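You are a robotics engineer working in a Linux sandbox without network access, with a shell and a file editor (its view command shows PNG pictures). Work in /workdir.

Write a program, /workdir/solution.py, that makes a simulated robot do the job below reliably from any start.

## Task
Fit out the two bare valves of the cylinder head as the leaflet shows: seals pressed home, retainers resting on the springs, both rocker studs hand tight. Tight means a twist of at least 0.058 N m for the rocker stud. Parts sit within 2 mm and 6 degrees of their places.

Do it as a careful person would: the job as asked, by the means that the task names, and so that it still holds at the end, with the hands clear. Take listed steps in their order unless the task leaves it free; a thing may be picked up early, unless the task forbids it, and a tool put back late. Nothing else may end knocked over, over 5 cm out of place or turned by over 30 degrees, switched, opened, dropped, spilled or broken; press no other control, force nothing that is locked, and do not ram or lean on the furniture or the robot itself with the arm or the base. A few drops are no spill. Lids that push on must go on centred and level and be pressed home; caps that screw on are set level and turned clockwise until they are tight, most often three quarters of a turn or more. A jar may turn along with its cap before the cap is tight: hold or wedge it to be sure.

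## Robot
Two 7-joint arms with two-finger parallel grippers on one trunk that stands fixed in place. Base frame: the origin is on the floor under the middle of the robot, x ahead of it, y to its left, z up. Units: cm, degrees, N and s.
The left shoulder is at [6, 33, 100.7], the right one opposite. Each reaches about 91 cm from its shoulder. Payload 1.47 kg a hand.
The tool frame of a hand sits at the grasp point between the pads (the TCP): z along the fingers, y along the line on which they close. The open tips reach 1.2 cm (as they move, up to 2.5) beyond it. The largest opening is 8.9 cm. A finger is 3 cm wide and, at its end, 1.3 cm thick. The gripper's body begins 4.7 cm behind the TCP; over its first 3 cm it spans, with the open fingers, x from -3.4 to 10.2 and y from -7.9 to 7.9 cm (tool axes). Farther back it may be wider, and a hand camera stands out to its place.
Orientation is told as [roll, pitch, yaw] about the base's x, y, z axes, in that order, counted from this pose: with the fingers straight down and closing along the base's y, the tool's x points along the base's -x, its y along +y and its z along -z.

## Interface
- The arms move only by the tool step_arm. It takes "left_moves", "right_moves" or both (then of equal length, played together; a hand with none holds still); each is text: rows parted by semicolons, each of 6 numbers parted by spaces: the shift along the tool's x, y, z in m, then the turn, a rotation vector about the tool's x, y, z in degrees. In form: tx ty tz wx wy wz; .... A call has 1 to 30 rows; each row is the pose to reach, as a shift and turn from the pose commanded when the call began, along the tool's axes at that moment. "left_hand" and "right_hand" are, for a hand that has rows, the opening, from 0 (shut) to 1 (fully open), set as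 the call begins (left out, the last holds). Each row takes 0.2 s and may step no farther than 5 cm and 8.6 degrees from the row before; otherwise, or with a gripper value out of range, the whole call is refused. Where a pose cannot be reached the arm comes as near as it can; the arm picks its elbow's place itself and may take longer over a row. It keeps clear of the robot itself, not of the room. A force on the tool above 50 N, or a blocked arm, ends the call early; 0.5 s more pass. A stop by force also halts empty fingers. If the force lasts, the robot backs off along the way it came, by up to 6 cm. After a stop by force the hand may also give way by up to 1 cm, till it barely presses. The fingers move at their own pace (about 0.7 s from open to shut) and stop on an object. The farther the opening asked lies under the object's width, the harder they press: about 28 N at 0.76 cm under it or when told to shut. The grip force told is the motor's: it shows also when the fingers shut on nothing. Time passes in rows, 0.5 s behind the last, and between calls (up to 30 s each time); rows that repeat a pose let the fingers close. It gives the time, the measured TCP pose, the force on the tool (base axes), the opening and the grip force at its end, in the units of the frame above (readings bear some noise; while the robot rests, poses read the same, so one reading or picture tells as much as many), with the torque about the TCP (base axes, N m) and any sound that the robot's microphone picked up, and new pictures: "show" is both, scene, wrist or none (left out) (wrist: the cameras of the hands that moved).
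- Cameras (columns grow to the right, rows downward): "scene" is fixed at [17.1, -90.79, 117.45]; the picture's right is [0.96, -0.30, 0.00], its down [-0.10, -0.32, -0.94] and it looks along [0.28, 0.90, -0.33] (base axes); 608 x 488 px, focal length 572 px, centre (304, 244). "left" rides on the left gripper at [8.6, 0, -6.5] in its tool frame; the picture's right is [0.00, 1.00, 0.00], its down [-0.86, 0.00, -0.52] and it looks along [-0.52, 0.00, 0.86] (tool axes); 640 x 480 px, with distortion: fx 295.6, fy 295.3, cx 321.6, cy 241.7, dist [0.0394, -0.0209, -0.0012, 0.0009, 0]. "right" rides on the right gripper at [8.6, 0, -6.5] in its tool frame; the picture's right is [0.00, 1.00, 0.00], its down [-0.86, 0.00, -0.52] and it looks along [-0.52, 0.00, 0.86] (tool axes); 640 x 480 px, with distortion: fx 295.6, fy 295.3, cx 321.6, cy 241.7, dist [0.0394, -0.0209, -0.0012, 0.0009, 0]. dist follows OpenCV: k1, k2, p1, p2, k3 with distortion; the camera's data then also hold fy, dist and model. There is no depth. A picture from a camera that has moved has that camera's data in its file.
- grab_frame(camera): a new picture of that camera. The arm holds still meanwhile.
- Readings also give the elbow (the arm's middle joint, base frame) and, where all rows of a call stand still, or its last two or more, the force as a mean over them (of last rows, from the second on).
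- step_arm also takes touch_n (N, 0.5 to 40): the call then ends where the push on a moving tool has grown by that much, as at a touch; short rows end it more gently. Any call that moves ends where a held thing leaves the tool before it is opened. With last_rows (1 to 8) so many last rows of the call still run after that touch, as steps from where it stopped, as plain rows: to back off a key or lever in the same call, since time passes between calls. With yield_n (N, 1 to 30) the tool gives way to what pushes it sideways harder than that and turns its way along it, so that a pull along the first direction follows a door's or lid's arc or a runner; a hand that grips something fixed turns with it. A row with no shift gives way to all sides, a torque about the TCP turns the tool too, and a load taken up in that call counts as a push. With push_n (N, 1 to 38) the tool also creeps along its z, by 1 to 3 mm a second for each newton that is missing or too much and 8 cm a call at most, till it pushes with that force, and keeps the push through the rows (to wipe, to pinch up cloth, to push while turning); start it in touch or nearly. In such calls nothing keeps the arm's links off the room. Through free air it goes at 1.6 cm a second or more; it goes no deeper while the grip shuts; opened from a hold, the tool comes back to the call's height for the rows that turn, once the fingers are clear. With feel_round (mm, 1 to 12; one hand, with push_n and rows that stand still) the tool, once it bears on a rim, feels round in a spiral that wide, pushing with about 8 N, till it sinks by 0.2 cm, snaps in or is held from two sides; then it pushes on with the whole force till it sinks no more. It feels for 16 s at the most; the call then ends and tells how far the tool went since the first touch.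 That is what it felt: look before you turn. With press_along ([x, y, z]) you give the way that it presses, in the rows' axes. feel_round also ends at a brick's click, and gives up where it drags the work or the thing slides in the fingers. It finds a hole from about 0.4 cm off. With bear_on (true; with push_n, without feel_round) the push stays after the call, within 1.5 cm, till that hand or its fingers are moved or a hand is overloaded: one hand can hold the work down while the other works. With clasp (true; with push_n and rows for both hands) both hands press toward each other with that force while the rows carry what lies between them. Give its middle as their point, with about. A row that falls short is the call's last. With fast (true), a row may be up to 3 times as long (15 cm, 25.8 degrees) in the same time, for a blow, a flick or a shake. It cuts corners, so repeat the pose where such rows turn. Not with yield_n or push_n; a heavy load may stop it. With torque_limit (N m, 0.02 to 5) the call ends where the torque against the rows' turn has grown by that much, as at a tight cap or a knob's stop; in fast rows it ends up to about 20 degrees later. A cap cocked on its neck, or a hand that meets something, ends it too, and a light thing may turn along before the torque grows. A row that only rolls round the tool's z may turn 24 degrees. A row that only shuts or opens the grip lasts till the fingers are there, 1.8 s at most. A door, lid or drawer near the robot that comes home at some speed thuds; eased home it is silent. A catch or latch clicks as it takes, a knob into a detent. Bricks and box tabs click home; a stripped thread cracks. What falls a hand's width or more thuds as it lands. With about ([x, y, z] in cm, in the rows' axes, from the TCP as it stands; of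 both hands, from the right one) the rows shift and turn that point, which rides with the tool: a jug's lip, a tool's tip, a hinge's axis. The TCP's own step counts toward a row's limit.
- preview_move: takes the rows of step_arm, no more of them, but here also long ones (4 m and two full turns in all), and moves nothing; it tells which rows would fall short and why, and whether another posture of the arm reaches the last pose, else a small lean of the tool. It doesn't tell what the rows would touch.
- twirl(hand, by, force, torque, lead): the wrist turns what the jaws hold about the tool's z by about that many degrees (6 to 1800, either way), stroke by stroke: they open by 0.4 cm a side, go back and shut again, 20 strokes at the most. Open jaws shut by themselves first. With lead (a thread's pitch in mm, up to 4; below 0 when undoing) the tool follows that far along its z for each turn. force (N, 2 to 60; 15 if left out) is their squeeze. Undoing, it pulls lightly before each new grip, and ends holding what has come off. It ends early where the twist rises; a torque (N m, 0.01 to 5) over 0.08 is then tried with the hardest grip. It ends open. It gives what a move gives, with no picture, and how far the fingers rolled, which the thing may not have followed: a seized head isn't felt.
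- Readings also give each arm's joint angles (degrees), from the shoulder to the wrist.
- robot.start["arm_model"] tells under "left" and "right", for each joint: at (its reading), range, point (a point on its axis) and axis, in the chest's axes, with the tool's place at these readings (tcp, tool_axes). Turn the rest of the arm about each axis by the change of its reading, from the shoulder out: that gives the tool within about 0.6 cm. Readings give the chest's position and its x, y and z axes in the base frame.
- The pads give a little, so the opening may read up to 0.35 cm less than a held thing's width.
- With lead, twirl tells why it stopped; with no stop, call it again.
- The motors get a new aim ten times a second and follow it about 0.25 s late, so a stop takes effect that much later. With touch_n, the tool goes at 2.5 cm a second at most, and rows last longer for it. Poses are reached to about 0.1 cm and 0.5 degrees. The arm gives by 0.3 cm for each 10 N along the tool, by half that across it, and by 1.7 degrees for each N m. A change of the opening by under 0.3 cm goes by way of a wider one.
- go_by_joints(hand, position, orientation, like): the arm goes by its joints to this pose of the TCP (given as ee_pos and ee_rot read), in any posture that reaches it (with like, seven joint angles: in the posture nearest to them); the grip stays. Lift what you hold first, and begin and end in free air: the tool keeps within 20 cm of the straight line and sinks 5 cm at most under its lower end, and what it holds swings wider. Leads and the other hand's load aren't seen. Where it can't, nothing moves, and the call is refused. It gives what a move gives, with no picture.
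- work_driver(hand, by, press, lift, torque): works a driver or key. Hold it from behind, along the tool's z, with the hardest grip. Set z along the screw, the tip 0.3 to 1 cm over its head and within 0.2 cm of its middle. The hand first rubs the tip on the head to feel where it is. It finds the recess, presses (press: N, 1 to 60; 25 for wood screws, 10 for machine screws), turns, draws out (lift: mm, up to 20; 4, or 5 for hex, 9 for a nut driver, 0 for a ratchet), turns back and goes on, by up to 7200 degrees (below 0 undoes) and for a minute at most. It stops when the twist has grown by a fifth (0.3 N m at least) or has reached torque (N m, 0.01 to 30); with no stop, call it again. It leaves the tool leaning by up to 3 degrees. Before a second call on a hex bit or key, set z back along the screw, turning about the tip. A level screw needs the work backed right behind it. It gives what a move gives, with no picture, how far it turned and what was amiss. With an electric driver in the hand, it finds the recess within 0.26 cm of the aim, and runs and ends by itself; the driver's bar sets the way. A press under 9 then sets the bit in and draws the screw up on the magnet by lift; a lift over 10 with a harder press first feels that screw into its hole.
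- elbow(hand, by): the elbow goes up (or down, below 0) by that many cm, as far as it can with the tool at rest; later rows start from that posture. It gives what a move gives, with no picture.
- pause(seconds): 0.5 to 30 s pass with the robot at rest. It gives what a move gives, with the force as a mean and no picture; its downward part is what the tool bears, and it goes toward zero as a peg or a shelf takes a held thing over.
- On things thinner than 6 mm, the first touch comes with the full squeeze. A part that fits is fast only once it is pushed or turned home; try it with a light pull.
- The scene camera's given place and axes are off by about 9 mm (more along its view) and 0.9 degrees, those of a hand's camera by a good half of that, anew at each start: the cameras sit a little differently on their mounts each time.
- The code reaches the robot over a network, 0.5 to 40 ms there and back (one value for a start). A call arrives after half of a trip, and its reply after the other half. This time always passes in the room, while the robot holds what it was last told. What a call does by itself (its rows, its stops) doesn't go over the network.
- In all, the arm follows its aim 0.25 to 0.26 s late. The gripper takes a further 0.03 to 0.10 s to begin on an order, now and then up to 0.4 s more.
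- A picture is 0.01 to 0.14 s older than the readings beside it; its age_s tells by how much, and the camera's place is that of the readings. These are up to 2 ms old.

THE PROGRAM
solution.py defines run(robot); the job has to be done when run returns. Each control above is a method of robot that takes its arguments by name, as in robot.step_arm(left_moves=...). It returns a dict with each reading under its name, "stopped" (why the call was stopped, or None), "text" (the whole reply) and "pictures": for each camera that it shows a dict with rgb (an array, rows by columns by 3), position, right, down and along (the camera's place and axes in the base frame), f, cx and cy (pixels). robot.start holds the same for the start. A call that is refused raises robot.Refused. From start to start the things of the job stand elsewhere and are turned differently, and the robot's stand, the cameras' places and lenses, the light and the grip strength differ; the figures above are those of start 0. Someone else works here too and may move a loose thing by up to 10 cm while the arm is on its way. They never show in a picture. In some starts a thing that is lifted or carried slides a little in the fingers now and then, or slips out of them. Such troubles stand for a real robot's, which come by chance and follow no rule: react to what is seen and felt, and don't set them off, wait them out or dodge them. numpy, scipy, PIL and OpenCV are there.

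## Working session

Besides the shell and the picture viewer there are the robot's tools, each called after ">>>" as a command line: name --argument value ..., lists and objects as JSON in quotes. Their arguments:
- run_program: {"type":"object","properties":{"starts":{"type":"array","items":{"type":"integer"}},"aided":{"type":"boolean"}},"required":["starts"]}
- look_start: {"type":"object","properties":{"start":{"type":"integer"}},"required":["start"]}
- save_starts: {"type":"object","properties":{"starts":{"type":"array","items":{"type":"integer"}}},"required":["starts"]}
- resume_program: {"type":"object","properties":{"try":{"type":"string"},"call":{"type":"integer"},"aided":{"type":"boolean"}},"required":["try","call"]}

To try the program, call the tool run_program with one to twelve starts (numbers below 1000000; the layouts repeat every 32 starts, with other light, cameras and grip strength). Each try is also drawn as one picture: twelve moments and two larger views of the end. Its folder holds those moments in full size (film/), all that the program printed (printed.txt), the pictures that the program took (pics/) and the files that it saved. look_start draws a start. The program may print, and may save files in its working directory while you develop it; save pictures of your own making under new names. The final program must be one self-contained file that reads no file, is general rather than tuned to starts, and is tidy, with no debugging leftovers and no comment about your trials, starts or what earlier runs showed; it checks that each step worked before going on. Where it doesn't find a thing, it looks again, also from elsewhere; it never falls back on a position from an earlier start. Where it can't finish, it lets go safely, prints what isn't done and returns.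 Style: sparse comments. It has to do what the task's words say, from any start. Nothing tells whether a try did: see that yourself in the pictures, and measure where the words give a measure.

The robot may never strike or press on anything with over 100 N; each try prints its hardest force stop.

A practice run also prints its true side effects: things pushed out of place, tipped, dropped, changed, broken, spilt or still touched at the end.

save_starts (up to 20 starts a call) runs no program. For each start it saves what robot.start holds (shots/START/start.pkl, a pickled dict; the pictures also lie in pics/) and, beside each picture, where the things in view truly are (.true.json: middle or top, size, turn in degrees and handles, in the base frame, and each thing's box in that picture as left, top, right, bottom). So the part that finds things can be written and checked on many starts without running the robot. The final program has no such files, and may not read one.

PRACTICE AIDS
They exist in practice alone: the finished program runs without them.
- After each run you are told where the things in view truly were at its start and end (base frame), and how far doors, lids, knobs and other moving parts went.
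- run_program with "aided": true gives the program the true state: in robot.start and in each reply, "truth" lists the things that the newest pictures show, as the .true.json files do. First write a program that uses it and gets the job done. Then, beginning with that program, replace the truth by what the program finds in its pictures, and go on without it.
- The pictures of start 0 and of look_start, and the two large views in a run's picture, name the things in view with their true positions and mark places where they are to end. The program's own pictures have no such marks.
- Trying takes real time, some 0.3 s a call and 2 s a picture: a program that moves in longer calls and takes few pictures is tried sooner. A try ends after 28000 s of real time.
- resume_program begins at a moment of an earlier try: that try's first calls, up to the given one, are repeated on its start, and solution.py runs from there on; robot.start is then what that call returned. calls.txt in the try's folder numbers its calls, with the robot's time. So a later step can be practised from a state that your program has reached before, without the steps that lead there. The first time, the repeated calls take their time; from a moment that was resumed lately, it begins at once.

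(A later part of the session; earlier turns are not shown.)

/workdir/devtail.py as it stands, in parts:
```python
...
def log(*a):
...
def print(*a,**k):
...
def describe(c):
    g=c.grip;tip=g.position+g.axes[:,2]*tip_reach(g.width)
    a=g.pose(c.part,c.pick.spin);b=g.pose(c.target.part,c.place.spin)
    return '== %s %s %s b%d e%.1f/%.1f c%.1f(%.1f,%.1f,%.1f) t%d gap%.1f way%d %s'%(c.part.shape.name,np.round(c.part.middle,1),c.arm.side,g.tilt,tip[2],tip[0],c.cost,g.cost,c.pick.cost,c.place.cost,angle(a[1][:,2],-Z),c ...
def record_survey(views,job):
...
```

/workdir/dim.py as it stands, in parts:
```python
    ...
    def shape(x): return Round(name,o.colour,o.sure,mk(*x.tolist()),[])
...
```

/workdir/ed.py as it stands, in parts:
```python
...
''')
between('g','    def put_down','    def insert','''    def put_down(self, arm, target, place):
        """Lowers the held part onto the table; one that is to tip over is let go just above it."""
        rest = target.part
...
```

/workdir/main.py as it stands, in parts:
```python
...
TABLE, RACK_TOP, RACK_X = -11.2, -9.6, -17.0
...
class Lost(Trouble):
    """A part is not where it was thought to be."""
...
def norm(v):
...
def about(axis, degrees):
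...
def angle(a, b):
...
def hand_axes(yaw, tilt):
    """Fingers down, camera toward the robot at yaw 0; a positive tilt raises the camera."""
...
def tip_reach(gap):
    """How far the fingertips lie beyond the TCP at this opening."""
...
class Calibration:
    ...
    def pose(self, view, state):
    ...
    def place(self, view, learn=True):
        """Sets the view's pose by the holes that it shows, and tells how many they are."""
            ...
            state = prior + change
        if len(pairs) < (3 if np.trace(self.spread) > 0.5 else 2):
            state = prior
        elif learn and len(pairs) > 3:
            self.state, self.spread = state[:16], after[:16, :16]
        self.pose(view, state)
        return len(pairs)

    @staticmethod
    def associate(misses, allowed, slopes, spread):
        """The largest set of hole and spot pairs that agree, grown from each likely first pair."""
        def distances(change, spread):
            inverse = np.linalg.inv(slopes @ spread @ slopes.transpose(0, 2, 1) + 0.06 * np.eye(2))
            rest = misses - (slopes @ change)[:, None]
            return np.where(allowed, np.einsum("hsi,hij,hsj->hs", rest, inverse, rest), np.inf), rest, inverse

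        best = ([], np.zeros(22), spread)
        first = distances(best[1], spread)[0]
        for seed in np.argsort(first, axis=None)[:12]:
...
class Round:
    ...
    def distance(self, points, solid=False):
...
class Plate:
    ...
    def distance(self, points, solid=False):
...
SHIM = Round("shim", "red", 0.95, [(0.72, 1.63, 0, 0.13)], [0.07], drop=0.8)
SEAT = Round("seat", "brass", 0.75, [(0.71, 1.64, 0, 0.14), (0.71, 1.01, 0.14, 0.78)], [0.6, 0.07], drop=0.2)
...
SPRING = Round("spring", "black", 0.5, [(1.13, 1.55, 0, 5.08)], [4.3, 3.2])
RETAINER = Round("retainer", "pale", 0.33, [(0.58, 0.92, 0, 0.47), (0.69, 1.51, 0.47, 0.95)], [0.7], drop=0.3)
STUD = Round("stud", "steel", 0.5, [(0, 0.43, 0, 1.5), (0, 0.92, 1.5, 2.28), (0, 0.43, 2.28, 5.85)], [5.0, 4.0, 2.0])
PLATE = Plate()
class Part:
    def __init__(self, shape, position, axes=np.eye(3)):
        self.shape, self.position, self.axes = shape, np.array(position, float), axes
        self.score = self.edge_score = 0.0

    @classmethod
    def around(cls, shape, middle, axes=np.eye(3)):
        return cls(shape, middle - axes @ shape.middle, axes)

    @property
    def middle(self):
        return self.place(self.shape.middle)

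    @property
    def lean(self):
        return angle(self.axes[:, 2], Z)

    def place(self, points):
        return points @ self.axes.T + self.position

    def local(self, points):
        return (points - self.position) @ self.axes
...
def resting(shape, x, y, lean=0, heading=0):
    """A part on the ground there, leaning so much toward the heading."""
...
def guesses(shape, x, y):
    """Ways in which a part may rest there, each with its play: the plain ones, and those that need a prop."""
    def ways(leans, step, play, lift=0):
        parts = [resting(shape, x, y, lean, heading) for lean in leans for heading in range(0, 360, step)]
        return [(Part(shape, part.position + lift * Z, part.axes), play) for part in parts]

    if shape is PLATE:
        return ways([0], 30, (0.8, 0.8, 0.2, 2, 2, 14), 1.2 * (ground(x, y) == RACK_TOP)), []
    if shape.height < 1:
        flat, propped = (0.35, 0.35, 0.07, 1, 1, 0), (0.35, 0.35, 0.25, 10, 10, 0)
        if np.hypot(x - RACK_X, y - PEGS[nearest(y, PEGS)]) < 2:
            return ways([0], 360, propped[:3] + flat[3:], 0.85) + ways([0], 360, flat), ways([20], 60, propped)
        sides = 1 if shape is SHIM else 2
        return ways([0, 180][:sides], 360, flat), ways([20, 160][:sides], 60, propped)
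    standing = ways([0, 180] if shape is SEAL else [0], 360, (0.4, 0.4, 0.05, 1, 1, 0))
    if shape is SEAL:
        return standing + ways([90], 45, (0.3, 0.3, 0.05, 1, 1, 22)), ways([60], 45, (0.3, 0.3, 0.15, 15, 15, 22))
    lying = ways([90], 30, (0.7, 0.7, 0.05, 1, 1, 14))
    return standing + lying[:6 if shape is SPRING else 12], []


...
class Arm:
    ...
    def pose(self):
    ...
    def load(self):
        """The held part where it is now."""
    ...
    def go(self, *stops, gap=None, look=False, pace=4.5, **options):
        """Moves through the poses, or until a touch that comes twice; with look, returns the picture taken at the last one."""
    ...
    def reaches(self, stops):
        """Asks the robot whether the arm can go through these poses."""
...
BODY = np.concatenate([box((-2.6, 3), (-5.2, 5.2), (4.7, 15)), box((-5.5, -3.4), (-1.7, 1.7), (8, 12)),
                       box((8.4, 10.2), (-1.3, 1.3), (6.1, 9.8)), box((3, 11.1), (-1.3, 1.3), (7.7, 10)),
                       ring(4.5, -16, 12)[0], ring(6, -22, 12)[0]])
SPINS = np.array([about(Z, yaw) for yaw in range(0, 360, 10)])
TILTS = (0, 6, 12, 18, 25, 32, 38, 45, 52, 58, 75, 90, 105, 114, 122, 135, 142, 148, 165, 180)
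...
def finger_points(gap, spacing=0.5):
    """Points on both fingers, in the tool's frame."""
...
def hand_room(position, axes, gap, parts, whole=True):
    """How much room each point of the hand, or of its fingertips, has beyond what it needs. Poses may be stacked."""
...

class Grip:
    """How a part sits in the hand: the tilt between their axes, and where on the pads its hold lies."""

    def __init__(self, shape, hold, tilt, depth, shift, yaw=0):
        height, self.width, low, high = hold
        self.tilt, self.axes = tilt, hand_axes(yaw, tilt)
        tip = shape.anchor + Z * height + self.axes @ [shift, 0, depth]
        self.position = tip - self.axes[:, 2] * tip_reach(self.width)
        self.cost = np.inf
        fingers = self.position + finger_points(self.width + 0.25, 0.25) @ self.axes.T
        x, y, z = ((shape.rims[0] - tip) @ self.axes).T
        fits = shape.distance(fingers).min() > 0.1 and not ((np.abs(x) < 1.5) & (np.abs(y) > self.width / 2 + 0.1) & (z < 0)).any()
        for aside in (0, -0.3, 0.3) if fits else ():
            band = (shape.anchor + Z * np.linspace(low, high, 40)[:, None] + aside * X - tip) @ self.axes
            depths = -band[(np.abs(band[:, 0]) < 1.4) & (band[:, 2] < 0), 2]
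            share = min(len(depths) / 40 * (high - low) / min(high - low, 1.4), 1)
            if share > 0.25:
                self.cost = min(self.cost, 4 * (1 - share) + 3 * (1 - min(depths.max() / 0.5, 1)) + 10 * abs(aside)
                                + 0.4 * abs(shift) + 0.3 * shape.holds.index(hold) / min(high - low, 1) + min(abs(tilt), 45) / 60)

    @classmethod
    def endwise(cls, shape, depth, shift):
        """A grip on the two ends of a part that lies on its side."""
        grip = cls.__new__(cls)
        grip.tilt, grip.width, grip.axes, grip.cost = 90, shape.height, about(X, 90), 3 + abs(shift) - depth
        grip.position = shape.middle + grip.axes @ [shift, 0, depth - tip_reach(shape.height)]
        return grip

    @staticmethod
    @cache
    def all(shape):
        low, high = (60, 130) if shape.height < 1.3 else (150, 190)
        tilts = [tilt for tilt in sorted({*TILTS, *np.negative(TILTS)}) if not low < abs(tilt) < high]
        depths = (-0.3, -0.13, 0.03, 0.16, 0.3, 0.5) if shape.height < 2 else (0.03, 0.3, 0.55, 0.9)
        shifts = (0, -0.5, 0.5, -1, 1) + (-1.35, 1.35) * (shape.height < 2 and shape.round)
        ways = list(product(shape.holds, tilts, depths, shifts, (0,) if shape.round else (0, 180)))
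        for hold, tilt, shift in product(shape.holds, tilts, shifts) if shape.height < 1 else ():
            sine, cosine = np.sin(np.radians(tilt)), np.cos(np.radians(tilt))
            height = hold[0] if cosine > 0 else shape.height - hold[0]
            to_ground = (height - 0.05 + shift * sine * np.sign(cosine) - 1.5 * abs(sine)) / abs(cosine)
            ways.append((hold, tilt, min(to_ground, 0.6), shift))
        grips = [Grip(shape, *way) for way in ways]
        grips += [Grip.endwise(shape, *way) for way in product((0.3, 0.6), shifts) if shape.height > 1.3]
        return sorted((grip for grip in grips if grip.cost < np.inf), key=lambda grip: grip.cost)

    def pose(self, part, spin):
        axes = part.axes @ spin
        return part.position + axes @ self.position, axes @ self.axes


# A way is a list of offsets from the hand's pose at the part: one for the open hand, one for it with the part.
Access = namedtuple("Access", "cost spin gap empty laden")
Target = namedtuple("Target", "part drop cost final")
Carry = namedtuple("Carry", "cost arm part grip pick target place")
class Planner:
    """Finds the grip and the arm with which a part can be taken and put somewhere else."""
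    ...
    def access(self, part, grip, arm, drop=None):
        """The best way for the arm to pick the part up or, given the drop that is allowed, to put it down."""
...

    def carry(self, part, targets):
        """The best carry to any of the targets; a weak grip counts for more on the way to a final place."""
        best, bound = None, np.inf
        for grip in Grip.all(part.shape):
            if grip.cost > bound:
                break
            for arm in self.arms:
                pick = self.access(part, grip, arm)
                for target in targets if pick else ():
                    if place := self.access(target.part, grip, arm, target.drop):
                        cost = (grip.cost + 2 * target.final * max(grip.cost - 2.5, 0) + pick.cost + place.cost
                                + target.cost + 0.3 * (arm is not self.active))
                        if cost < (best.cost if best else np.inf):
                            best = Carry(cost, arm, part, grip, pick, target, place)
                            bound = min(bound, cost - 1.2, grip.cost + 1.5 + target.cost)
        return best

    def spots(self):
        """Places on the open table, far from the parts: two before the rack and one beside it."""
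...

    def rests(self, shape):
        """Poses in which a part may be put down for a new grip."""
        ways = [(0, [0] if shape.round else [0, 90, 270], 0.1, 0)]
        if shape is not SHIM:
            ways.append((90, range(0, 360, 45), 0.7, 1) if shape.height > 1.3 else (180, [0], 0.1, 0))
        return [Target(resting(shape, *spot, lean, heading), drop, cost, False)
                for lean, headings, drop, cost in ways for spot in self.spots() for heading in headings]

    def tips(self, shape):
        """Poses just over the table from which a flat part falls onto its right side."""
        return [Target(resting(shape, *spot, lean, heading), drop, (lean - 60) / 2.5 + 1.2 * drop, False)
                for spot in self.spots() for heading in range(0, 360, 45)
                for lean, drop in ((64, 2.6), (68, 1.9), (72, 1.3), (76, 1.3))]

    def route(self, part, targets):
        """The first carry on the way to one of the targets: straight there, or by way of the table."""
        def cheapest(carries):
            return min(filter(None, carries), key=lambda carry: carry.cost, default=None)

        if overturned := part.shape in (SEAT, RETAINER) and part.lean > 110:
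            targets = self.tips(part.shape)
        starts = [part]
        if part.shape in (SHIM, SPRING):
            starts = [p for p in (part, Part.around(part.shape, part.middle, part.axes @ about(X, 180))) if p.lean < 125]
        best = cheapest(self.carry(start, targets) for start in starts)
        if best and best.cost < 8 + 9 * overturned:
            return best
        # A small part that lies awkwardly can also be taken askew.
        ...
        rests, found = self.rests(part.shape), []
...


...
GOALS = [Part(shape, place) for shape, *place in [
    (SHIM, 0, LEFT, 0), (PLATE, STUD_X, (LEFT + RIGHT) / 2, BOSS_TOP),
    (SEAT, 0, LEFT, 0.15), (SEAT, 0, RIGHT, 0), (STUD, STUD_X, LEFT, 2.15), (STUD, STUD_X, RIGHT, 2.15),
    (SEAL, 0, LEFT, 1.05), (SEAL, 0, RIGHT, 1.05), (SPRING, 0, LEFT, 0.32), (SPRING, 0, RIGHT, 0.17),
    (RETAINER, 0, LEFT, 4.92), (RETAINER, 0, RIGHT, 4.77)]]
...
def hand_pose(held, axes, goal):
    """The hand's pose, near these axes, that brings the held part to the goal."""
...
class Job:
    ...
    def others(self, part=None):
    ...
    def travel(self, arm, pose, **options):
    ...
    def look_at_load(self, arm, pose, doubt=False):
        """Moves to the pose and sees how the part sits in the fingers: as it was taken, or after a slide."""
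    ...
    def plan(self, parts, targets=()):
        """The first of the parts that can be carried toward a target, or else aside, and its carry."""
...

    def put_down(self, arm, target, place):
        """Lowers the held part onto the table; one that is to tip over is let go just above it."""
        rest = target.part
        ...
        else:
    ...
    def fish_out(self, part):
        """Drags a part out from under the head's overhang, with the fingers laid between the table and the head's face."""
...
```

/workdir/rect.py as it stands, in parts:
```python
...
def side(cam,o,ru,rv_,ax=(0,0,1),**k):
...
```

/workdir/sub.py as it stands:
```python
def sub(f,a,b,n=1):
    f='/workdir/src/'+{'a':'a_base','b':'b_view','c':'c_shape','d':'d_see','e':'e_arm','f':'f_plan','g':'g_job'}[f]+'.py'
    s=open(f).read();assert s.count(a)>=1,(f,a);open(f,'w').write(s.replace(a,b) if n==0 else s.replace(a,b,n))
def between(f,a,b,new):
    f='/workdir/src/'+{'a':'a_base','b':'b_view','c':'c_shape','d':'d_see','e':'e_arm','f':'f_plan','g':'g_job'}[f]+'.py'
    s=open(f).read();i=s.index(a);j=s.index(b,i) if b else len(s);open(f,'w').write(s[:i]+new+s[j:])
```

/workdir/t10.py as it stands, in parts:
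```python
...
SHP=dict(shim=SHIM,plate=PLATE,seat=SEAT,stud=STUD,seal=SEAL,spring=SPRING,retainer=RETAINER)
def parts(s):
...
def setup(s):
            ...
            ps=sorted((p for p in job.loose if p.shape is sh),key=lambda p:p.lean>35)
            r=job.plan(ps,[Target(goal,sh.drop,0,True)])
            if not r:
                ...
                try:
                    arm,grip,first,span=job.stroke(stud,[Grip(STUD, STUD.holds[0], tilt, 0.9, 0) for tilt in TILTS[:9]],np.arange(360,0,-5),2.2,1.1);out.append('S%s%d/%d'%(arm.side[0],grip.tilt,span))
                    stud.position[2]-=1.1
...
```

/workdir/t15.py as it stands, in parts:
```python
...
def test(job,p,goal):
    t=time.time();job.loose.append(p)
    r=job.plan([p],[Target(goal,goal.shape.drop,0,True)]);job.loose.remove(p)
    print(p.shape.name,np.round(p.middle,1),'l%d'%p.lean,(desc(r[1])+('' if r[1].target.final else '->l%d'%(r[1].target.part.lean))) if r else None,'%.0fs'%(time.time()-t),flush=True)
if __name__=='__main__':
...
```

```bash
cd /workdir; (timeout 570 python3 t39.py 0 > o1.txt 2>&1 & sleep 2; timeout 570 python3 t39.py 1 > o2.txt 2>&1; wait); cat o1.txt o2.txt | sort -k2,2
```

```text
196_66 guide plate [5.4 4.8 2.5] l0 guidL b18 e0.9/2.6 c2.1(0.7,0.7,0.4) t17 2s
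202_78 guide plate [-12.8 -19.4  -9.9] l18 None 6s
212_95 guide plate [-10.5 -18.  -10.7] l157 None 7s
199_411 retainer [-3.2  4.2  0.5] l180 retaR b135 e-0.2/-0.6 c21.5(8.3,2.7,5.4) t45->l64 34s
199_496 retainer [-3.   3.8  0.5] l180 retaR b135 e-0.2/-0.6 c21.4(8.3,2.6,5.4) t45->l64 35s
202_689 retainer [-11.8  -9.1 -10.7] l0 retaL b25 e0.7/-0.6 c3.8(0.8,1.7,1.0) t25 4s
210_780 retainer [ -9.7 -10.5 -10.7] l0 retaL b32 e0.8/-0.5 c5.0(1.9,2.1,0.7) t32 3s
210_780 retainer [-17.6  -2.9  -9.1] l0 retaL b12 e0.4/-0.1 c1.5(0.2,0.7,0.3) t11 1s
214_816 retainer [-11.9  -3.9 -10.7] l0 retaL b-6 e0.4/0.0 c2.0(0.1,1.4,0.2) t6 3s
193_400 seal [-0.5 10.9  0.7] l179 None 39s
199_284 seal [-11.7  18.1 -10.4] l0 sealR b-6 e0.4/0.0 c4.2(1.4,1.5,1.0) t5 9s
199_332 seal [-10.8  16.6 -10.4] l0 sealR b0 e0.4/-1.4 c4.3(1.8,1.5,0.7) t0 9s
210_477 seal [-0.   8.   1.8] l1 sealL b12 e0.2/-0.1 c2.3(0.7,0.6,0.6) t13 7s
210_477 seal [-13.1  22.2 -10.3] l89 None 352s
212_508 seal [-1.   0.3  0.9] l89 sealL b-90 e0.2/0.0 c15.1(3.8,2.0,0.1) t20->l90 22s
212_531 seal [-11.8  -4.1 -10.3] l89 sealL b90 e0.7/1.4 c16.4(3.7,2.6,0.8) t40->l90 22s
193_102 seat [-13.1  15.6  -9.9] l33 seatR b-38 e1.2/0.8 c13.1(5.6,1.7,2.3) t10->l0 9s
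196_147 seat [-12.5  17.  -10.8] l0 seatR b-18 e0.7/1.4 c6.9(2.9,1.8,1.1) t18 4s
196_147 seat [-18.   10.2  -8.9] l12 seatL b0 e0.3/0.0 c2.8(1.1,0.7,0.7) t12 2s
202_159 seat [ -9.   13.4 -10.8] l0 None 7s
210_147 seat [-11.5   6.7 -10.8] l180 seatL b142 e-0.6/-1.2 c23.8(5.1,4.7,5.7) t38->l76 57s
212_205 seat [ -7.9  13.7 -10.8] l180 None 6s
212_205 seat [-17.2  11.   -8.8] l8 seatR b0 e0.3/0.0 c2.7(1.1,0.4,0.9) t8 1s
210_52 shim [-12.4  23.3 -10.1] l37 None 4s
212_55 shim [0.  7.9 1.4] l25 shimR b0 e-0.4/1.4 c3.0(0.5,1.2,0.9) t25 7s
196_473 spring [-11.4  -8.7  -8.7] l0 spriL b12 e3.8/-0.1 c1.5(0.2,0.8,0.2) t12 3s
193_180 stud [-11.3 -23.3  -8.3] l0 studL b0 e4.5/0.5 c1.1(0.2,0.6,0.0) t0 3s
196_355 stud [-17.1 -13.2  -8.8] l96 studR b52 e1.2/0.6 c14.0(5.7,3.2,3.7) t44->l0 11s
199_207 stud [-12.  -19.3 -10.4] l95 None 50s
202_348 stud [-11.5  -2.8  -8.3] l0 studR b18 e4.3/0.3 c1.5(0.5,0.5,0.2) t17 2s
210_402 stud [ -4.9 -30.9 -10.4] l96 studR b105 e4.5/-0.2 c9.4(0.9,0.9,0.2) t8->l96 32s
214_355 stud [-21.7  17.8 -10.3] l95 studR b90 e2.9/1.0 c15.2(3.7,1.2,0.9) t11->l96 38s
```

```bash
cd /workdir; python3 - <<'E'
from sub import *
between('f','''    @classmethod
    def endwise''','''    @staticmethod
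    @cache
    def all''','''    @classmethod
    def rough(cls, centre, width, axes, depth, shift):
        """A grip that serves only to move a part: on the ends of one that lies on its side, or across the plate."""
        grip = cls.__new__(cls)
        grip.tilt, grip.width, grip.axes, grip.cost = 90, width, axes, 3.6 + abs(shift) - 2 * depth
        grip.position = centre + axes @ [shift, 0, depth - tip_reach(width)]
        return grip

''')
sub('f','''        low, high = (60, 130) if shape.height < 1.3 else (150, 190)
''','''        low, high = (60, 130) if shape.height < 1 else (60, 100) if shape is PLATE else (150, 190)
''')
sub('f','''        grips += [Grip.endwise(shape, *way) for way in product((0.3, 0.6), shifts) if shape.height > 1.3]
''','''        if shape is PLATE:
            grips += [Grip.rough(np.array([1.09, y, 0.15 if abs(tilt) < 90 else 1.07]), 4.38, hand_axes(yaw, tilt), depth, 0)
                      for y, yaw, tilt, depth in product((-1.7, 1.7), (90, 270), range(-180, 180, 15), (0.1, 0.35, 0.7))
                      if not 45 < abs(tilt) < 135]
        elif shape.height > 1:
            grips += [Grip.rough(shape.middle, shape.height, about(X, roll), depth, shift) for roll, depth, shift in
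                      product((84, 90, 96) if shape is STUD else (90,), (0, 0.3, 0.6), {*shifts, -1.35, 1.35})]
''')
between('f','''    def rests(self''','''    def route(''','''    def rests(self, shape):
        """Poses in which a part may be put down for a new grip."""
        headings = [0] if shape.round else [0, 90, 270]
        ways = [(0, headings, 0.1, 0)]
        if shape.height > 1.3:
            ways.append((90, range(0, 360, 45), 0.7, 1))
        else:
            ways += [(0, headings, 1.3, 3)] + [(180, headings, 0.1 if shape.round else 1.3, 0)] * (shape is not SHIM)
        return [Target(resting(shape, *spot, lean, heading), drop, cost, False)
                for lean, headings, drop, cost in ways for spot in self.spots() for heading in headings]

    def tips(self, shape):
        """Poses just over the table from which a flat part falls onto its right side."""
        ways = ((64, 2.6), (68, 1.9), (72, 1.3), (76, 1.3)) if shape.round else ((-52, 1.3), (-60, 1.3))
        return [Target(resting(shape, *spot, lean, heading), drop, (abs(lean) - 60) / 2.5 + 1.2 * drop, False)
                for spot in self.spots() for heading in range(0, 360, 45) for lean, drop in ways]

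''')
sub('f','part.shape in (SEAT, RETAINER) and part.lean > 110','part.shape in (PLATE, SEAT, RETAINER) and part.lean > 110')
E
cat > t40.py <<'E'
from t15 import *
job=setup(7);job.loose=[p for p in job.loose if p.shape in (RETAINER,SPRING)]
if sys.argv[1]=='0':
  for x,y,h in ((-12,-19.3,72),(-12,-19.3,90),(-12.8,10,90),(-11,10,-90),(-11.5,3,60),(-10.5,3,80)): test(job,resting(STUD,x,y,90,h),GOALS[4])
else:
  for x,y,l,h in ((-23,-18,202,0),(-23,-18,202,90),(-23,-18,202,180),(-16,39,202,270),(-11,-18,0,90),(-11,-5,0,60),(-11.5,-5,0,0),(-11.5,-5,0,180)): test(job,resting(PLATE,x,y,360-l if l else 0,h),GOALS[1])
E
(timeout 570 python3 t40.py 0 > o1.txt 2>&1 & sleep 2; timeout 570 python3 t40.py 1 > o2.txt 2>&1; python3 t39.py 202_78 212_95 210_52 >> o2.txt 2>&1; wait); cat o1.txt o2.txt
```

```text
stud [-12.  -19.3 -10.4] l96 studR b90 e2.9/-1.4 c15.8(4.4,2.6,0.7) t30->l96 30s
stud [-12.  -19.3 -10.4] l96 studL b90 e3.0/0.0 c13.4(3.0,1.1,1.1) t9->l96 28s
stud [-12.8  10.  -10.4] l96 None 38s
stud [-11.   10.  -10.4] l96 None 39s
stud [-11.5   3.  -10.4] l96 None 35s
stud [-10.5   3.  -10.4] l96 None 36s
guide plate [-23.  -18.   -9.3] l158 None 22s
guide plate [-23.  -18.   -9.3] l158 None 16s
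guide plate [-23.  -18.   -9.3] l158 None 16s
guide plate [-16.   39.   -9.3] l158 None 21s
guide plate [-11.  -18.  -10.9] l0 None 17s
guide plate [-11.   -5.  -10.9] l0 None 19s
guide plate [-11.5  -5.  -10.9] l0 guidR b-25 e1.0/2.1 c6.3(1.8,2.9,1.4) t25 1s
guide plate [-11.5  -5.  -10.9] l0 guidL b-12 e0.7/0.9 c2.5(0.4,1.6,0.2) t11 1s
202_78 guide plate [-12.8 -19.4  -9.9] l18 None 19s
212_95 guide plate [-10.5 -18.  -10.7] l157 guidL b122 e0.1/1.1 c11.3(5.0,1.9,5.7) t35->l52 1s
210_52 shim [-12.4  23.3 -10.1] l37 None 7s
```

```bash
cd /workdir; cat > t40.py <<'E'
from t15 import *
job=setup(7);job.loose=[p for p in job.loose if p.shape in (RETAINER,)]
def why(p):
    pl=Planner(job.arms,job.loose,None);out=[]
    for g in Grip.all(p.shape):
        if g.tilt==90 and g.cost>2 and g.width>4:
            for arm in job.arms:
                a=pl.access(p,g,arm)
                spins,positions,axes,costs,ways=pl.known[p,g,None]
                if (costs<np.inf).any(): out.append((round(g.cost,1),int((costs<np.inf).sum()),sum(w is not None for w in ways.values()),a and round(a.cost,1)))
    print(p.shape.name,np.round(p.middle,1),out[::2][:12])
if sys.argv[1]=='0':
  for x,y,h in ((-12.8,10,90),(-11,10,-90),(-11.5,3,60),(-10.5,3,80)): why(resting(STUD,x,y,90,h))
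  for x,y,l,h in ((-11,-18,0,90),(-11,-5,0,60),(-11,-10,0,90)): why(resting(PLATE,x,y,l,h))
else:
  for x,y,l,h in ((-23,-18,202,0),(-23,-18,202,90),(-23,-18,202,180),(-16,39,202,270),(-23,-18,180,0),(-23,-18,180,180)): test(job,resting(PLATE,x,y,l,h),GOALS[1])
E
(timeout 570 python3 t40.py 0 > o1.txt 2>&1 & sleep 2; timeout 570 python3 t40.py 1 > o2.txt 2>&1;  wait); cat o1.txt o2.txt
```

```text
stud [-12.8  10.  -10.4] [(2.9, 1, 1, np.float64(2.6)), (3.4, 2, 2, np.float64(2.4)), (3.5, 2, 1, np.float64(2.5)), (3.8, 4, 2, np.float64(2.6)), (4.0, 3, 2, np.float64(2.3)), (4.0, 1, 0, None), (4.1, 2, 1, np.float64(2.4)), (4.1, 1, 0, None), (4.4, 4, 2, np.float64(2.6)), (4.4, 4, 1, np.float64(4.4)), (4.6, 3, 2, np.float64(2.2)), (4.6, 3, 1, np.float64(4.3))]
stud [-11.   10.  -10.4] [(3.6, 1, 0, None), (3.8, 3, 0, None), (4.0, 3, 0, None), (4.1, 2, 0, None), (4.4, 4, 0, None), (4.4, 3, 1, np.float64(6.1)), (4.6, 3, 0, None), (4.6, 3, 1, np.float64(5.0)), (5.0, 4, 0, None), (5.0, 3, 1, np.float64(5.7)), (5.0, 1, 0, None)]
stud [-11.5   3.  -10.4] []
stud [-10.5   3.  -10.4] [(3.6, 2, 2, np.float64(4.7)), (3.8, 1, 0, None), (4.0, 2, 0, None), (4.1, 2, 1, np.float64(6.3)), (4.1, 1, 1, np.float64(3.5)), (4.4, 1, 0, None), (4.4, 1, 0, None), (4.6, 2, 0, None), (4.6, 1, 0, None), (5.0, 1, 0, None), (5.0, 1, 0, None)]
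guide plate [-11.  -18.  -10.9] []
guide plate [-11.   -5.  -10.9] []
guide plate [-11.  -10.  -10.9] []
guide plate [-23.  -18.  -10.6] l158 guidL b-105 e0.0/1.5 c16.3(7.8,5.6,1.0) t52->l59 5s
guide plate [-23.  -18.  -10.6] l158 None 14s
guide plate [-23.  -18.  -10.6] l158 None 19s
guide plate [-16.   39.  -10.6] l158 None 19s
guide plate [-23.  -18.  -10.3] l180 None 20s
guide plate [-23.  -18.  -10.3] l180 None 20s
```

```bash
cd /workdir; python3 - <<'E'
from sub import *
sub('f','''[(180, headings, 0.1 if shape.round else 1.3, 0)] * (shape is not SHIM)''','''[(180, headings, 0.1, 0) if shape.round else (202, headings, 1.3, 0)] * (shape is not SHIM)''')
E
cat > t41.py <<'E'
from t15 import *
import collections
for k in sys.argv[1:]:
    name,L,F=pickle.load(open('v/inv%s.pkl'%k,'rb'));P=lambda t:Part(SHP[t[0].split()[-1]],t[1],t[2])
    job=setup(int(k.split('_')[0])%32);job.loose=[P(t) for t in L];job.fitted={GOALS[g]:P(t) for g,t in F.items()}
    p=[p for p in job.loose if p.shape is SHP[name]][0];others=job.others(p)
    print(np.round(p.position,2),np.round(p.axes,2),[(o.shape.name,np.round(o.middle,1)) for o in others if norm(o.middle-p.middle)<9])
    pl=Planner(job.arms,others,None);R=[]
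    for g in Grip.all(p.shape):
        pos,ax=g.pose(p,SPINS[:1]);t=angle(ax[0][:,2],-Z)
        if t<65:
            r=hand_room(pos,ax,g.width+.7,others)[0];pts=np.r_[finger_points(g.width+.7),BODY]
            R.append((r.min(),g.width,g.tilt,int(t),np.round(pts[r.argmin()],1),np.round(pos[0]+ax[0]@pts[r.argmin()],1),[a and round(a.cost,1) for a in (pl.access(p,g,arm) for arm in job.arms)] if r.min()>0 else ''))
    for r in sorted(R,key=lambda r:-r[0])[:10]: print('%.2f'%r[0],*r[1:])
E
(timeout 570 python3 t41.py 202_78 > o1.txt 2>&1 & sleep 2; timeout 570 python3 t40.py 1 > o2.txt 2>&1;  wait); cat o1.txt o2.txt
```

```text
[-13.01 -18.99 -10.13] [[ 0.28  0.91  0.32]
 [-0.96  0.29  0.03]
 [-0.06 -0.31  0.95]] []
-0.11 4.38 90 4 [ 1.5 -3.6  2.2] [-14.6 -24.4  -9.7] 
-0.33 4.38 90 27 [ 1.5 -3.6  2.2] [-11.4 -23.3 -11.5] 
-0.33 4.38 90 27 [-1.5  3.6  2.2] [-11.4 -23.3 -11.5] 
-0.34 4.38 90 4 [ 1.5 -3.6  2.2] [-14.6 -24.4  -9.9] 
-0.45 4.38 90 12 [ 1.5 -3.   2.2] [-14.8 -23.8 -10. ] 
-0.45 4.38 90 12 [-1.5  3.   2.2] [-14.8 -23.8 -10. ] 
-0.55 4.38 90 27 [ 1.5 -3.6  2.2] [-11.3 -23.3 -11.7] 
-0.55 4.38 90 27 [-1.5  3.6  2.2] [-11.3 -23.3 -11.7] 
-0.55 4.38 90 12 [-1.8 -4.3 -3.6] [ -9.3 -23.9  -4.8] 
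-0.60 4.38 90 27 [ 1.5 -2.5  2.2] [-14.8 -23.3 -10.4] 
guide plate [-23.  -18.  -10.6] l158 guidL b-105 e0.0/1.5 c16.3(7.8,5.6,1.0) t52->l59 5s
guide plate [-23.  -18.  -10.6] l158 None 15s
guide plate [-23.  -18.  -10.6] l158 None 17s
guide plate [-16.   39.  -10.6] l158 guidL b-165 e1.5/2.4 c14.8(1.1,0.7,0.1) t6->l158 11s
guide plate [-23.  -18.  -10.3] l180 guidL b-180 e1.1/2.5 c15.9(2.1,0.7,0.3) t0->l158 13s
guide plate [-23.  -18.  -10.3] l180 guidL b-180 e0.9/2.0 c18.5(3.9,1.4,0.3) t0->l158 14s
```

```bash
cd /workdir; python3 - <<'E'
from sub import *
between('f','''class Grip:''','''# A way is a list''','''class Grip:
    """The hand's pose in the frame of the part that it holds."""

    def __init__(self, position, axes, width, cost):
        self.position, self.axes, self.width, self.cost = position, axes, width, cost
        self.tilt = angle(axes[:, 2], -Z)

    def pose(self, part, spin):
        axes = part.axes @ spin
        return part.position + axes @ self.position, axes @ self.axes


def proper_grip(shape, hold, tilt, depth, shift, yaw=0):
    """A grip on one of the shape's holds, with the fingertips so deep past it and shifted so far along their edge."""
    height, width, low, high = hold
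    axes = hand_axes(yaw, tilt)
    tip = shape.anchor + Z * height + axes @ [shift, 0, depth]
    position, cost = tip - axes[:, 2] * tip_reach(width), np.inf
    x, y, z = ((shape.rims[0] - tip) @ axes).T
    fits = (shape.distance(position + finger_points(width + 0.25, 0.25) @ axes.T).min() > 0.1
            and not ((np.abs(x) < 1.5) & (np.abs(y) > width / 2 + 0.1) & (z < 0)).any())
    for aside in (0, -0.3, 0.3) if fits else ():
        band = (shape.anchor + Z * np.linspace(low, high, 40)[:, None] + aside * X - tip) @ axes
        depths = -band[(np.abs(band[:, 0]) < 1.4) & (band[:, 2] < 0), 2]
        share = min(len(depths) / 40 * (high - low) / min(high - low, 1.4), 1)
        if share > 0.25:
            cost = min(cost, 4 * (1 - share) + 3 * (1 - min(depths.max() / 0.5, 1)) + 10 * abs(aside)
                       + 0.4 * abs(shift) + 0.3 * shape.holds.index(hold) / min(high - low, 1) + min(abs(tilt), 45) / 60)
    return Grip(position, axes, width, cost)


@cache
def proper_grips(shape):
    low, high = (60, 130) if shape.height < 1 else (60, 100) if shape is PLATE else (150, 190)
    tilts = [tilt for tilt in sorted({*TILTS, *np.negative(TILTS)}) if not low < abs(tilt) < high]
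    depths = (-0.3, -0.13, 0.03, 0.16, 0.3, 0.5) if shape.height < 2 else (0.03, 0.3, 0.55, 0.9)
    shifts = (0, -0.5, 0.5, -1, 1) + (-1.35, 1.35) * (shape.height < 2 and shape.round)
    ways = list(product(shape.holds, tilts, depths, shifts, (0,) if shape.round else (0, 180)))
    for hold, tilt, shift in product(shape.holds, tilts, shifts) if shape.height < 1 else ():
        sine, cosine = np.sin(np.radians(tilt)), np.cos(np.radians(tilt))
        height = hold[0] if cosine > 0 else shape.height - hold[0]
        to_ground = (height - 0.05 + shift * sine * np.sign(cosine) - 1.5 * abs(sine)) / abs(cosine)
        ways.append((hold, tilt, min(to_ground, 0.6), shift))
    return [proper_grip(shape, *way) for way in ways]


def rough_grips(part, others):
    """Grips on whatever of the part comes between the pads, with the fingertips as deep as they go."""
    body, depths = part.place(np.r_[part.shape.rims[0], part.shape.faces]) - part.middle, np.arange(-2, 1.2, 0.07)
    for yaw, tilt, shift in product(range(0, 360, 12), (-30, -15, 0, 15, 28, 40), np.arange(-2.1, 2.2, 0.7)):
        axes = hand_axes(yaw, tilt)
        points = body @ axes - shift * X
        points = points[np.abs(points[:, 0]) < 1.6]
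        if len(points) < 9 or (width := np.ptp(points[:, 1])) > 7.4:
            continue
        centre = points[:, 1].min() + width / 2
        positions = part.middle + ([shift, centre, -tip_reach(width)] + np.outer(depths, Z)) @ axes.T
        free = np.all([hand_room(positions, axes, width + spare, others, False).min(1) > 0 for spare in (0, 0.7)], 0)
        k = max(np.r_[free, False].argmin() - 1, 0)
        inside = np.minimum(1.5 - np.abs(points[:, 0]), depths[k] - points[:, 2])
        sides = [(side * (points[:, 1] - centre) > width / 2 - 0.12) & (inside > 0.1) for side in (-1, 1)]
        if all(side.any() for side in sides):
            skew = norm((points[sides[0], None] - points[sides[1]])[..., ::2]).min() / width
            cost = 9 + 10 * skew + 0.5 * abs(shift) - 5 * min(0.6, *[inside[side].max() for side in sides])
            yield Grip(part.local(positions[k]), part.axes.T @ axes, width, cost if skew < 0.35 else np.inf)


''')
sub('f','''Target = namedtuple("Target", "part drop cost final")''','''# The kind of a target: the part's place, a rest whose pose is known, or one where it falls into a pose of its own.
Target = namedtuple("Target", "part drop cost kind")''')
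sub('f','''Access = namedtuple''','''FINAL, KNOWN, UNKNOWN = range(3)
Access = namedtuple''')
between('f','''    def carry(self''','''            if grip.cost > bound''','''    def carry(self, part, targets, grips=None):
        """The best carry to any of the targets; a weak grip counts for more on the way to a final place."""
        best, bound = None, 99
        for grip in sorted(grips or proper_grips(part.shape), key=lambda grip: grip.cost):
''')
sub('f','2 * target.final * max','2 * (target.kind == FINAL) * max')
between('f','''    def rests(self''',None,'''    def rests(self, shape):
        """Poses in which a part may be put down for a new grip."""
        headings = [0] if shape.round else [0, 90, 270]
        ways = [(0, headings, 0.1, 0)]
        if shape.height > 1.3:
            ways.append((90, range(0, 360, 45), 0.7, 1))
        elif shape is not SHIM:
            ways.append((180, headings, 0.1, 0) if shape.round else (202, headings, 0.5, 0))
        return [Target(resting(shape, *spot, lean, heading), drop, cost, KNOWN)
                for lean, headings, drop, cost in ways for spot in self.spots() for heading in headings]

    def tips(self, shape):
        """Poses just over the table from which a flat part falls onto its right side."""
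        ways = ((64, 2.6), (68, 1.9), (72, 1.3), (76, 1.3)) if shape.round else ((-52, 1.3), (-60, 1.3))
        return [Target(resting(shape, *spot, lean, heading), drop, (abs(lean) - 60) / 2.5 + 1.2 * drop, UNKNOWN)
                for spot in self.spots() for heading in range(0, 360, 45) for lean, drop in ways]

    def route(self, part, targets):
        """The first carry on the way to one of the targets: straight there, or by way of the table."""
        def cheapest(carries):
            return min(filter(None, carries), key=lambda carry: carry.cost, default=None)

        shape, starts = part.shape, [part]
        if overturned := shape in (PLATE, SEAT, RETAINER) and part.lean > 110:
            targets = self.tips(shape)
        if shape in (SHIM, SPRING):
            starts = [p for p in (part, Part.around(shape, part.middle, part.axes @ about(X, 180))) if p.lean < 125]
        best = cheapest(self.carry(start, targets) for start in starts)
        if best and best.cost < 8 + 9 * overturned:
            return best
        found = []
        for rest in self.rests(shape):
            first = cheapest(self.carry(start, [rest]) for start in starts)
            if first and (second := self.carry(rest.part, targets) if targets else first):
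                found.append(first._replace(cost=first.cost + second.cost))
                if rest.cost == 0 or len(found) > 3:
                    break
        return cheapest(found + [best])

    def rescue(self, part):
        """A carry to the open table, as it lies, for a part that no proper grip reaches."""
        height = TABLE + part.middle[2] - part.place(part.shape.faces)[:, 2].min()
        targets = [Target(Part.around(part.shape, np.r_[spot, height], about(Z, yaw) @ part.axes), 0.9, 0, UNKNOWN)
                   for spot in self.spots()[:2] for yaw in (0, -90, 90)]
        return self.carry(part, targets, rough_grips(part, self.others))
''')
between('g','''    def put_down(''','''        log('put down\'''','''    def put_down(self, arm, target, place):
        """Lowers the held part onto the table; one that is to tip over is let go just above it."""
        rest = target.part
        position, axes = hand_pose(arm.held, arm.grip.pose(rest, place.spin)[1], rest)
        self.travel(arm, (position + (target.drop + 2) * Z, axes))
        if target.kind == KNOWN:
            self.look_at_load(arm, (position + 2 * Z, axes))
            position, axes = hand_pose(arm.held, axes, rest)
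        bottom = position + (target.drop - 0.4 if target.drop > 1 else -0.5) * Z
        arm.go((bottom + 1.3 * Z, axes), (bottom, axes), touch_n=2)
        self.loose.append(Part(rest.shape, np.r_[arm.load.position[:2], rest.position[2]], rest.axes))
        self.unsure |= target.kind == UNKNOWN
''')
sub('g','if not carry.target.final:','if carry.target.kind != FINAL:')
sub('g','Target(goal, shape.drop, 0, True)','Target(goal, shape.drop, 0, FINAL)')
sub('g','Grip(STUD, STUD.holds[','proper_grip(STUD, STUD.holds[',0)
sub('g','''                carry = planner.route(part, targets)
''','''                carry = planner.rescue(part) if targets is None else planner.route(part, targets)
''')
between('g','''        if (not choice or choice[1].grip.cost > 6)''','''            raise Lost(f"there is no way''','''        if (not choice or choice[1].grip.cost > 6) and shape.height > 1.3 and any(self.fish_out(part) for part in parts):
            return False
        near = sorted((part for part in self.loose if part not in parts), key=lambda part: norm(part.middle - parts[0].middle))
        near = [part for part in near if norm(part.middle - parts[0].middle) < 7]
        if not (choice := choice or self.plan(parts, None) or self.plan(near)):
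''')
E
sed -i "s/'' if c.target.final else/'' if c.target.kind==FINAL else/" devtail.py
sed -i "s/c.target.final/(c.target.kind==FINAL)/g; s/sh.drop,0,True/sh.drop,0,FINAL/; s/Grip(STUD, STUD/proper_grip(STUD, STUD/g; s/r=job.plan(ps,\[Target(goal,sh.drop,0,FINAL)\])/r=job.plan(ps,[Target(goal,sh.drop,0,FINAL)]) or job.plan(ps,None)/" t10.py
sed -i "s/r\[1\].target.final/r[1].target.kind==FINAL/; s/r=job.plan(\[p\],\[Target(goal,goal.shape.drop,0,True)\])/r=job.plan([p],[Target(goal,goal.shape.drop,0,FINAL)]) or job.plan([p],None)/" t15.py
cat > t40.py <<'E'
from t15 import *
job=setup(7);job.loose=[p for p in job.loose if p.shape in (RETAINER,)]
if sys.argv[1]=='0':
  for x,y,h in ((-12,-19.3,72),(-12.8,10,90),(-11,10,-90),(-11.5,3,60),(-10.5,3,80),(-21.7,17.8,68)): test(job,resting(STUD,x,y,90,h),GOALS[4])
  for x,y,h in ((-12.2,3,90),(-21.6,10,90)): test(job,resting(SPRING,x,y,90,h),GOALS[8])
else:
  for x,y,l,h in ((-11,-18,0,90),(-11,-5,0,60),(-23,-18,202,90),(-23,-18,202,180),(-23,-18,180,0)): test(job,resting(PLATE,x,y,l,h),GOALS[1])
E
(timeout 570 python3 t40.py 0 > o1.txt 2>&1 & sleep 2; timeout 570 python3 t40.py 1 > o2.txt 2>&1; python3 t39.py 202_78 210_52 193_400 212_508 202_159 >> o2.txt 2>&1; wait); cat o1.txt o2.txt
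```

```text
stud [-12.  -19.3 -10.4] l96 studR b94 e3.0/0.4 c10.2(7.2,2.4,0.3) t15->l96 55s
stud [-12.8  10.  -10.4] l96 studR b95 e2.9/0.0 c8.4(6.4,1.2,0.5) t10->l96 37s
stud [-11.   10.  -10.4] l96 studR b95 e3.0/0.4 c9.0(6.5,1.7,0.5) t14->l96 42s
stud [-11.5   3.  -10.4] l96 studR b103 e3.2/0.0 c13.1(10.4,2.2,0.2) t28->l96 44s
stud [-10.5   3.  -10.4] l96 studR b93 e2.9/-0.2 c10.1(6.4,3.1,0.2) t40->l96 46s
stud [-21.7  17.8 -10.4] l96 studL b135 e2.7/-0.7 c16.0(3.8,3.0,0.9) t39->l96 26s
spring [-12.2   3.   -9.7] l90 spriR b90 e2.5/-0.4 c7.0(6.0,0.7,0.1) t20->l90 68s
spring [-21.6  10.   -9.7] l90 spriL b58 e3.3/0.3 c7.9(2.2,1.7,3.6) t37 6s
guide plate [-11.  -18.  -10.9] l0 guidL b14 e0.4/1.1 c12.0(10.0,1.4,0.3) t14->l0 19s
guide plate [-11.   -5.  -10.9] l0 None 17s
guide plate [-23.  -18.  -10.6] l158 guidL b133 e0.2/0.7 c12.1(10.4,0.9,0.6) t29->l158 15s
guide plate [-23.  -18.  -10.6] l158 guidL b158 e0.8/0.2 c7.5(6.3,0.6,0.2) t0->l158 14s
guide plate [-23.  -18.  -10.3] l180 guidL b180 e1.1/2.5 c16.0(2.1,0.7,0.4) t0->l158 7s
202_78 guide plate [-12.8 -19.4  -9.9] l18 guidR b32 e0.5/0.9 c8.1(6.9,0.7,0.1) t15->l18 16s
210_52 shim [-12.4  23.3 -10.1] l37 None 11s
193_400 seal [-0.5 10.9  0.7] l179 sealR b179 e0.5/-0.2 c8.3(6.9,0.7,0.4) t0->l179 51s
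212_508 seal [-1.   0.3  0.9] l89 sealL b90 e0.2/0.0 c15.1(3.8,2.0,0.1) t20->l90 23s
202_159 seat [ -9.   13.4 -10.8] l0 None 14s
```

```bash
cd /workdir; (timeout 570 python3 t10.py 23 31 24 > o1.txt 2>&1 & sleep 2; timeout 570 python3 t10.py 26 15 12 > o2.txt 2>&1; wait); cat o1.txt o2.txt; cat dv.sh sm.sh
```

```text
23 94s studR b38 e4.4/-0.8 c11.9(3.3,6.7,0.8) t57->l0 7s | Sl0/165 | Hl8/34 | Sl0/165 | Hl8/34 | sealR b114 e1.7/0.1 c14.4(2.1,1.2,0.5) t24->l90 45s | sealR b45 e0.2/-0.2 c9.3(2.7,3.9,2.0) t45 23s
31 91s Sl0/165 | Hl8/34 | Sl0/165 | Hl8/34 | sealL b114 e1.8/0.7 c23.1(8.1,3.0,2.2) t26->l90 33s | sealL b38 e-0.1/-0.7 c8.4(2.6,3.2,2.0) t52 19s | spriL b58 e3.2/-0.1 c6.9(1.2,2.2,3.2) t34 22s
24 93s Sl0/165 | Hl8/34 | Sl0/165 | Hl8/34 | sealL b38 e1.1/0.3 c14.3(5.4,4.5,1.2) t38->l0 16s | sealL b122 e-0.1/0.7 c19.1(1.8,5.6,1.5) t57->l90 51s | sealR b25 e-0.2/-0.7 c9.0(1.2,5.9,1.6) t65 14s
26 58s Sr0/165 | Hl8/34 | Sr0/165 | Hr8/34 | NONE seal [ -7.9   2.1 -10.3] l90
15 62s Sl0/165 | Hl8/34 | Sl0/165 | Hl8/34 | NONE seal [ -7.8   7.5 -10.1] l61
12 90s studR b122 e3.0/-0.3 c15.4(2.1,2.6,2.3) t27->l96 47s | studR b58 e3.6/-0.2 c7.0(2.2,2.4,2.1) t38 5s | Sl0/165 | Hl8/34 | Sl0/165 | Hl8/34 | sealL b38 e1.1/0.3 c14.9(5.4,5.0,1.4) t38->l0 14s
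#!/bin/bash
# dv.sh run [grep -v pattern]
for d in /workdir/runs/$1; do echo "#### $d"; sed -e 's/as was asked; the commanded pose now lies on/T/; s/ank and bears again, or is held from two side/SANK/; s/\[ */[/g; s/  */ /g; s/ \]/]/g; s/\b0\././g' $d/dev.txt | grep -v -E "${2:-ZZZZ}" | cut -c1-170; done
#!/bin/bash
# short summary of runs
./dv.sh "$1" | grep -E "^####|!!|SLID|SKIP|unwind|REST|end real|Error${2:+|$2}" | cut -c1-150
```

```bash
cd /workdir; python3 build.py; python3 -c "import ast;ast.parse(open('solution.py').read())"; cp -r src bak/src_c11b
```

```text
(no output)
```

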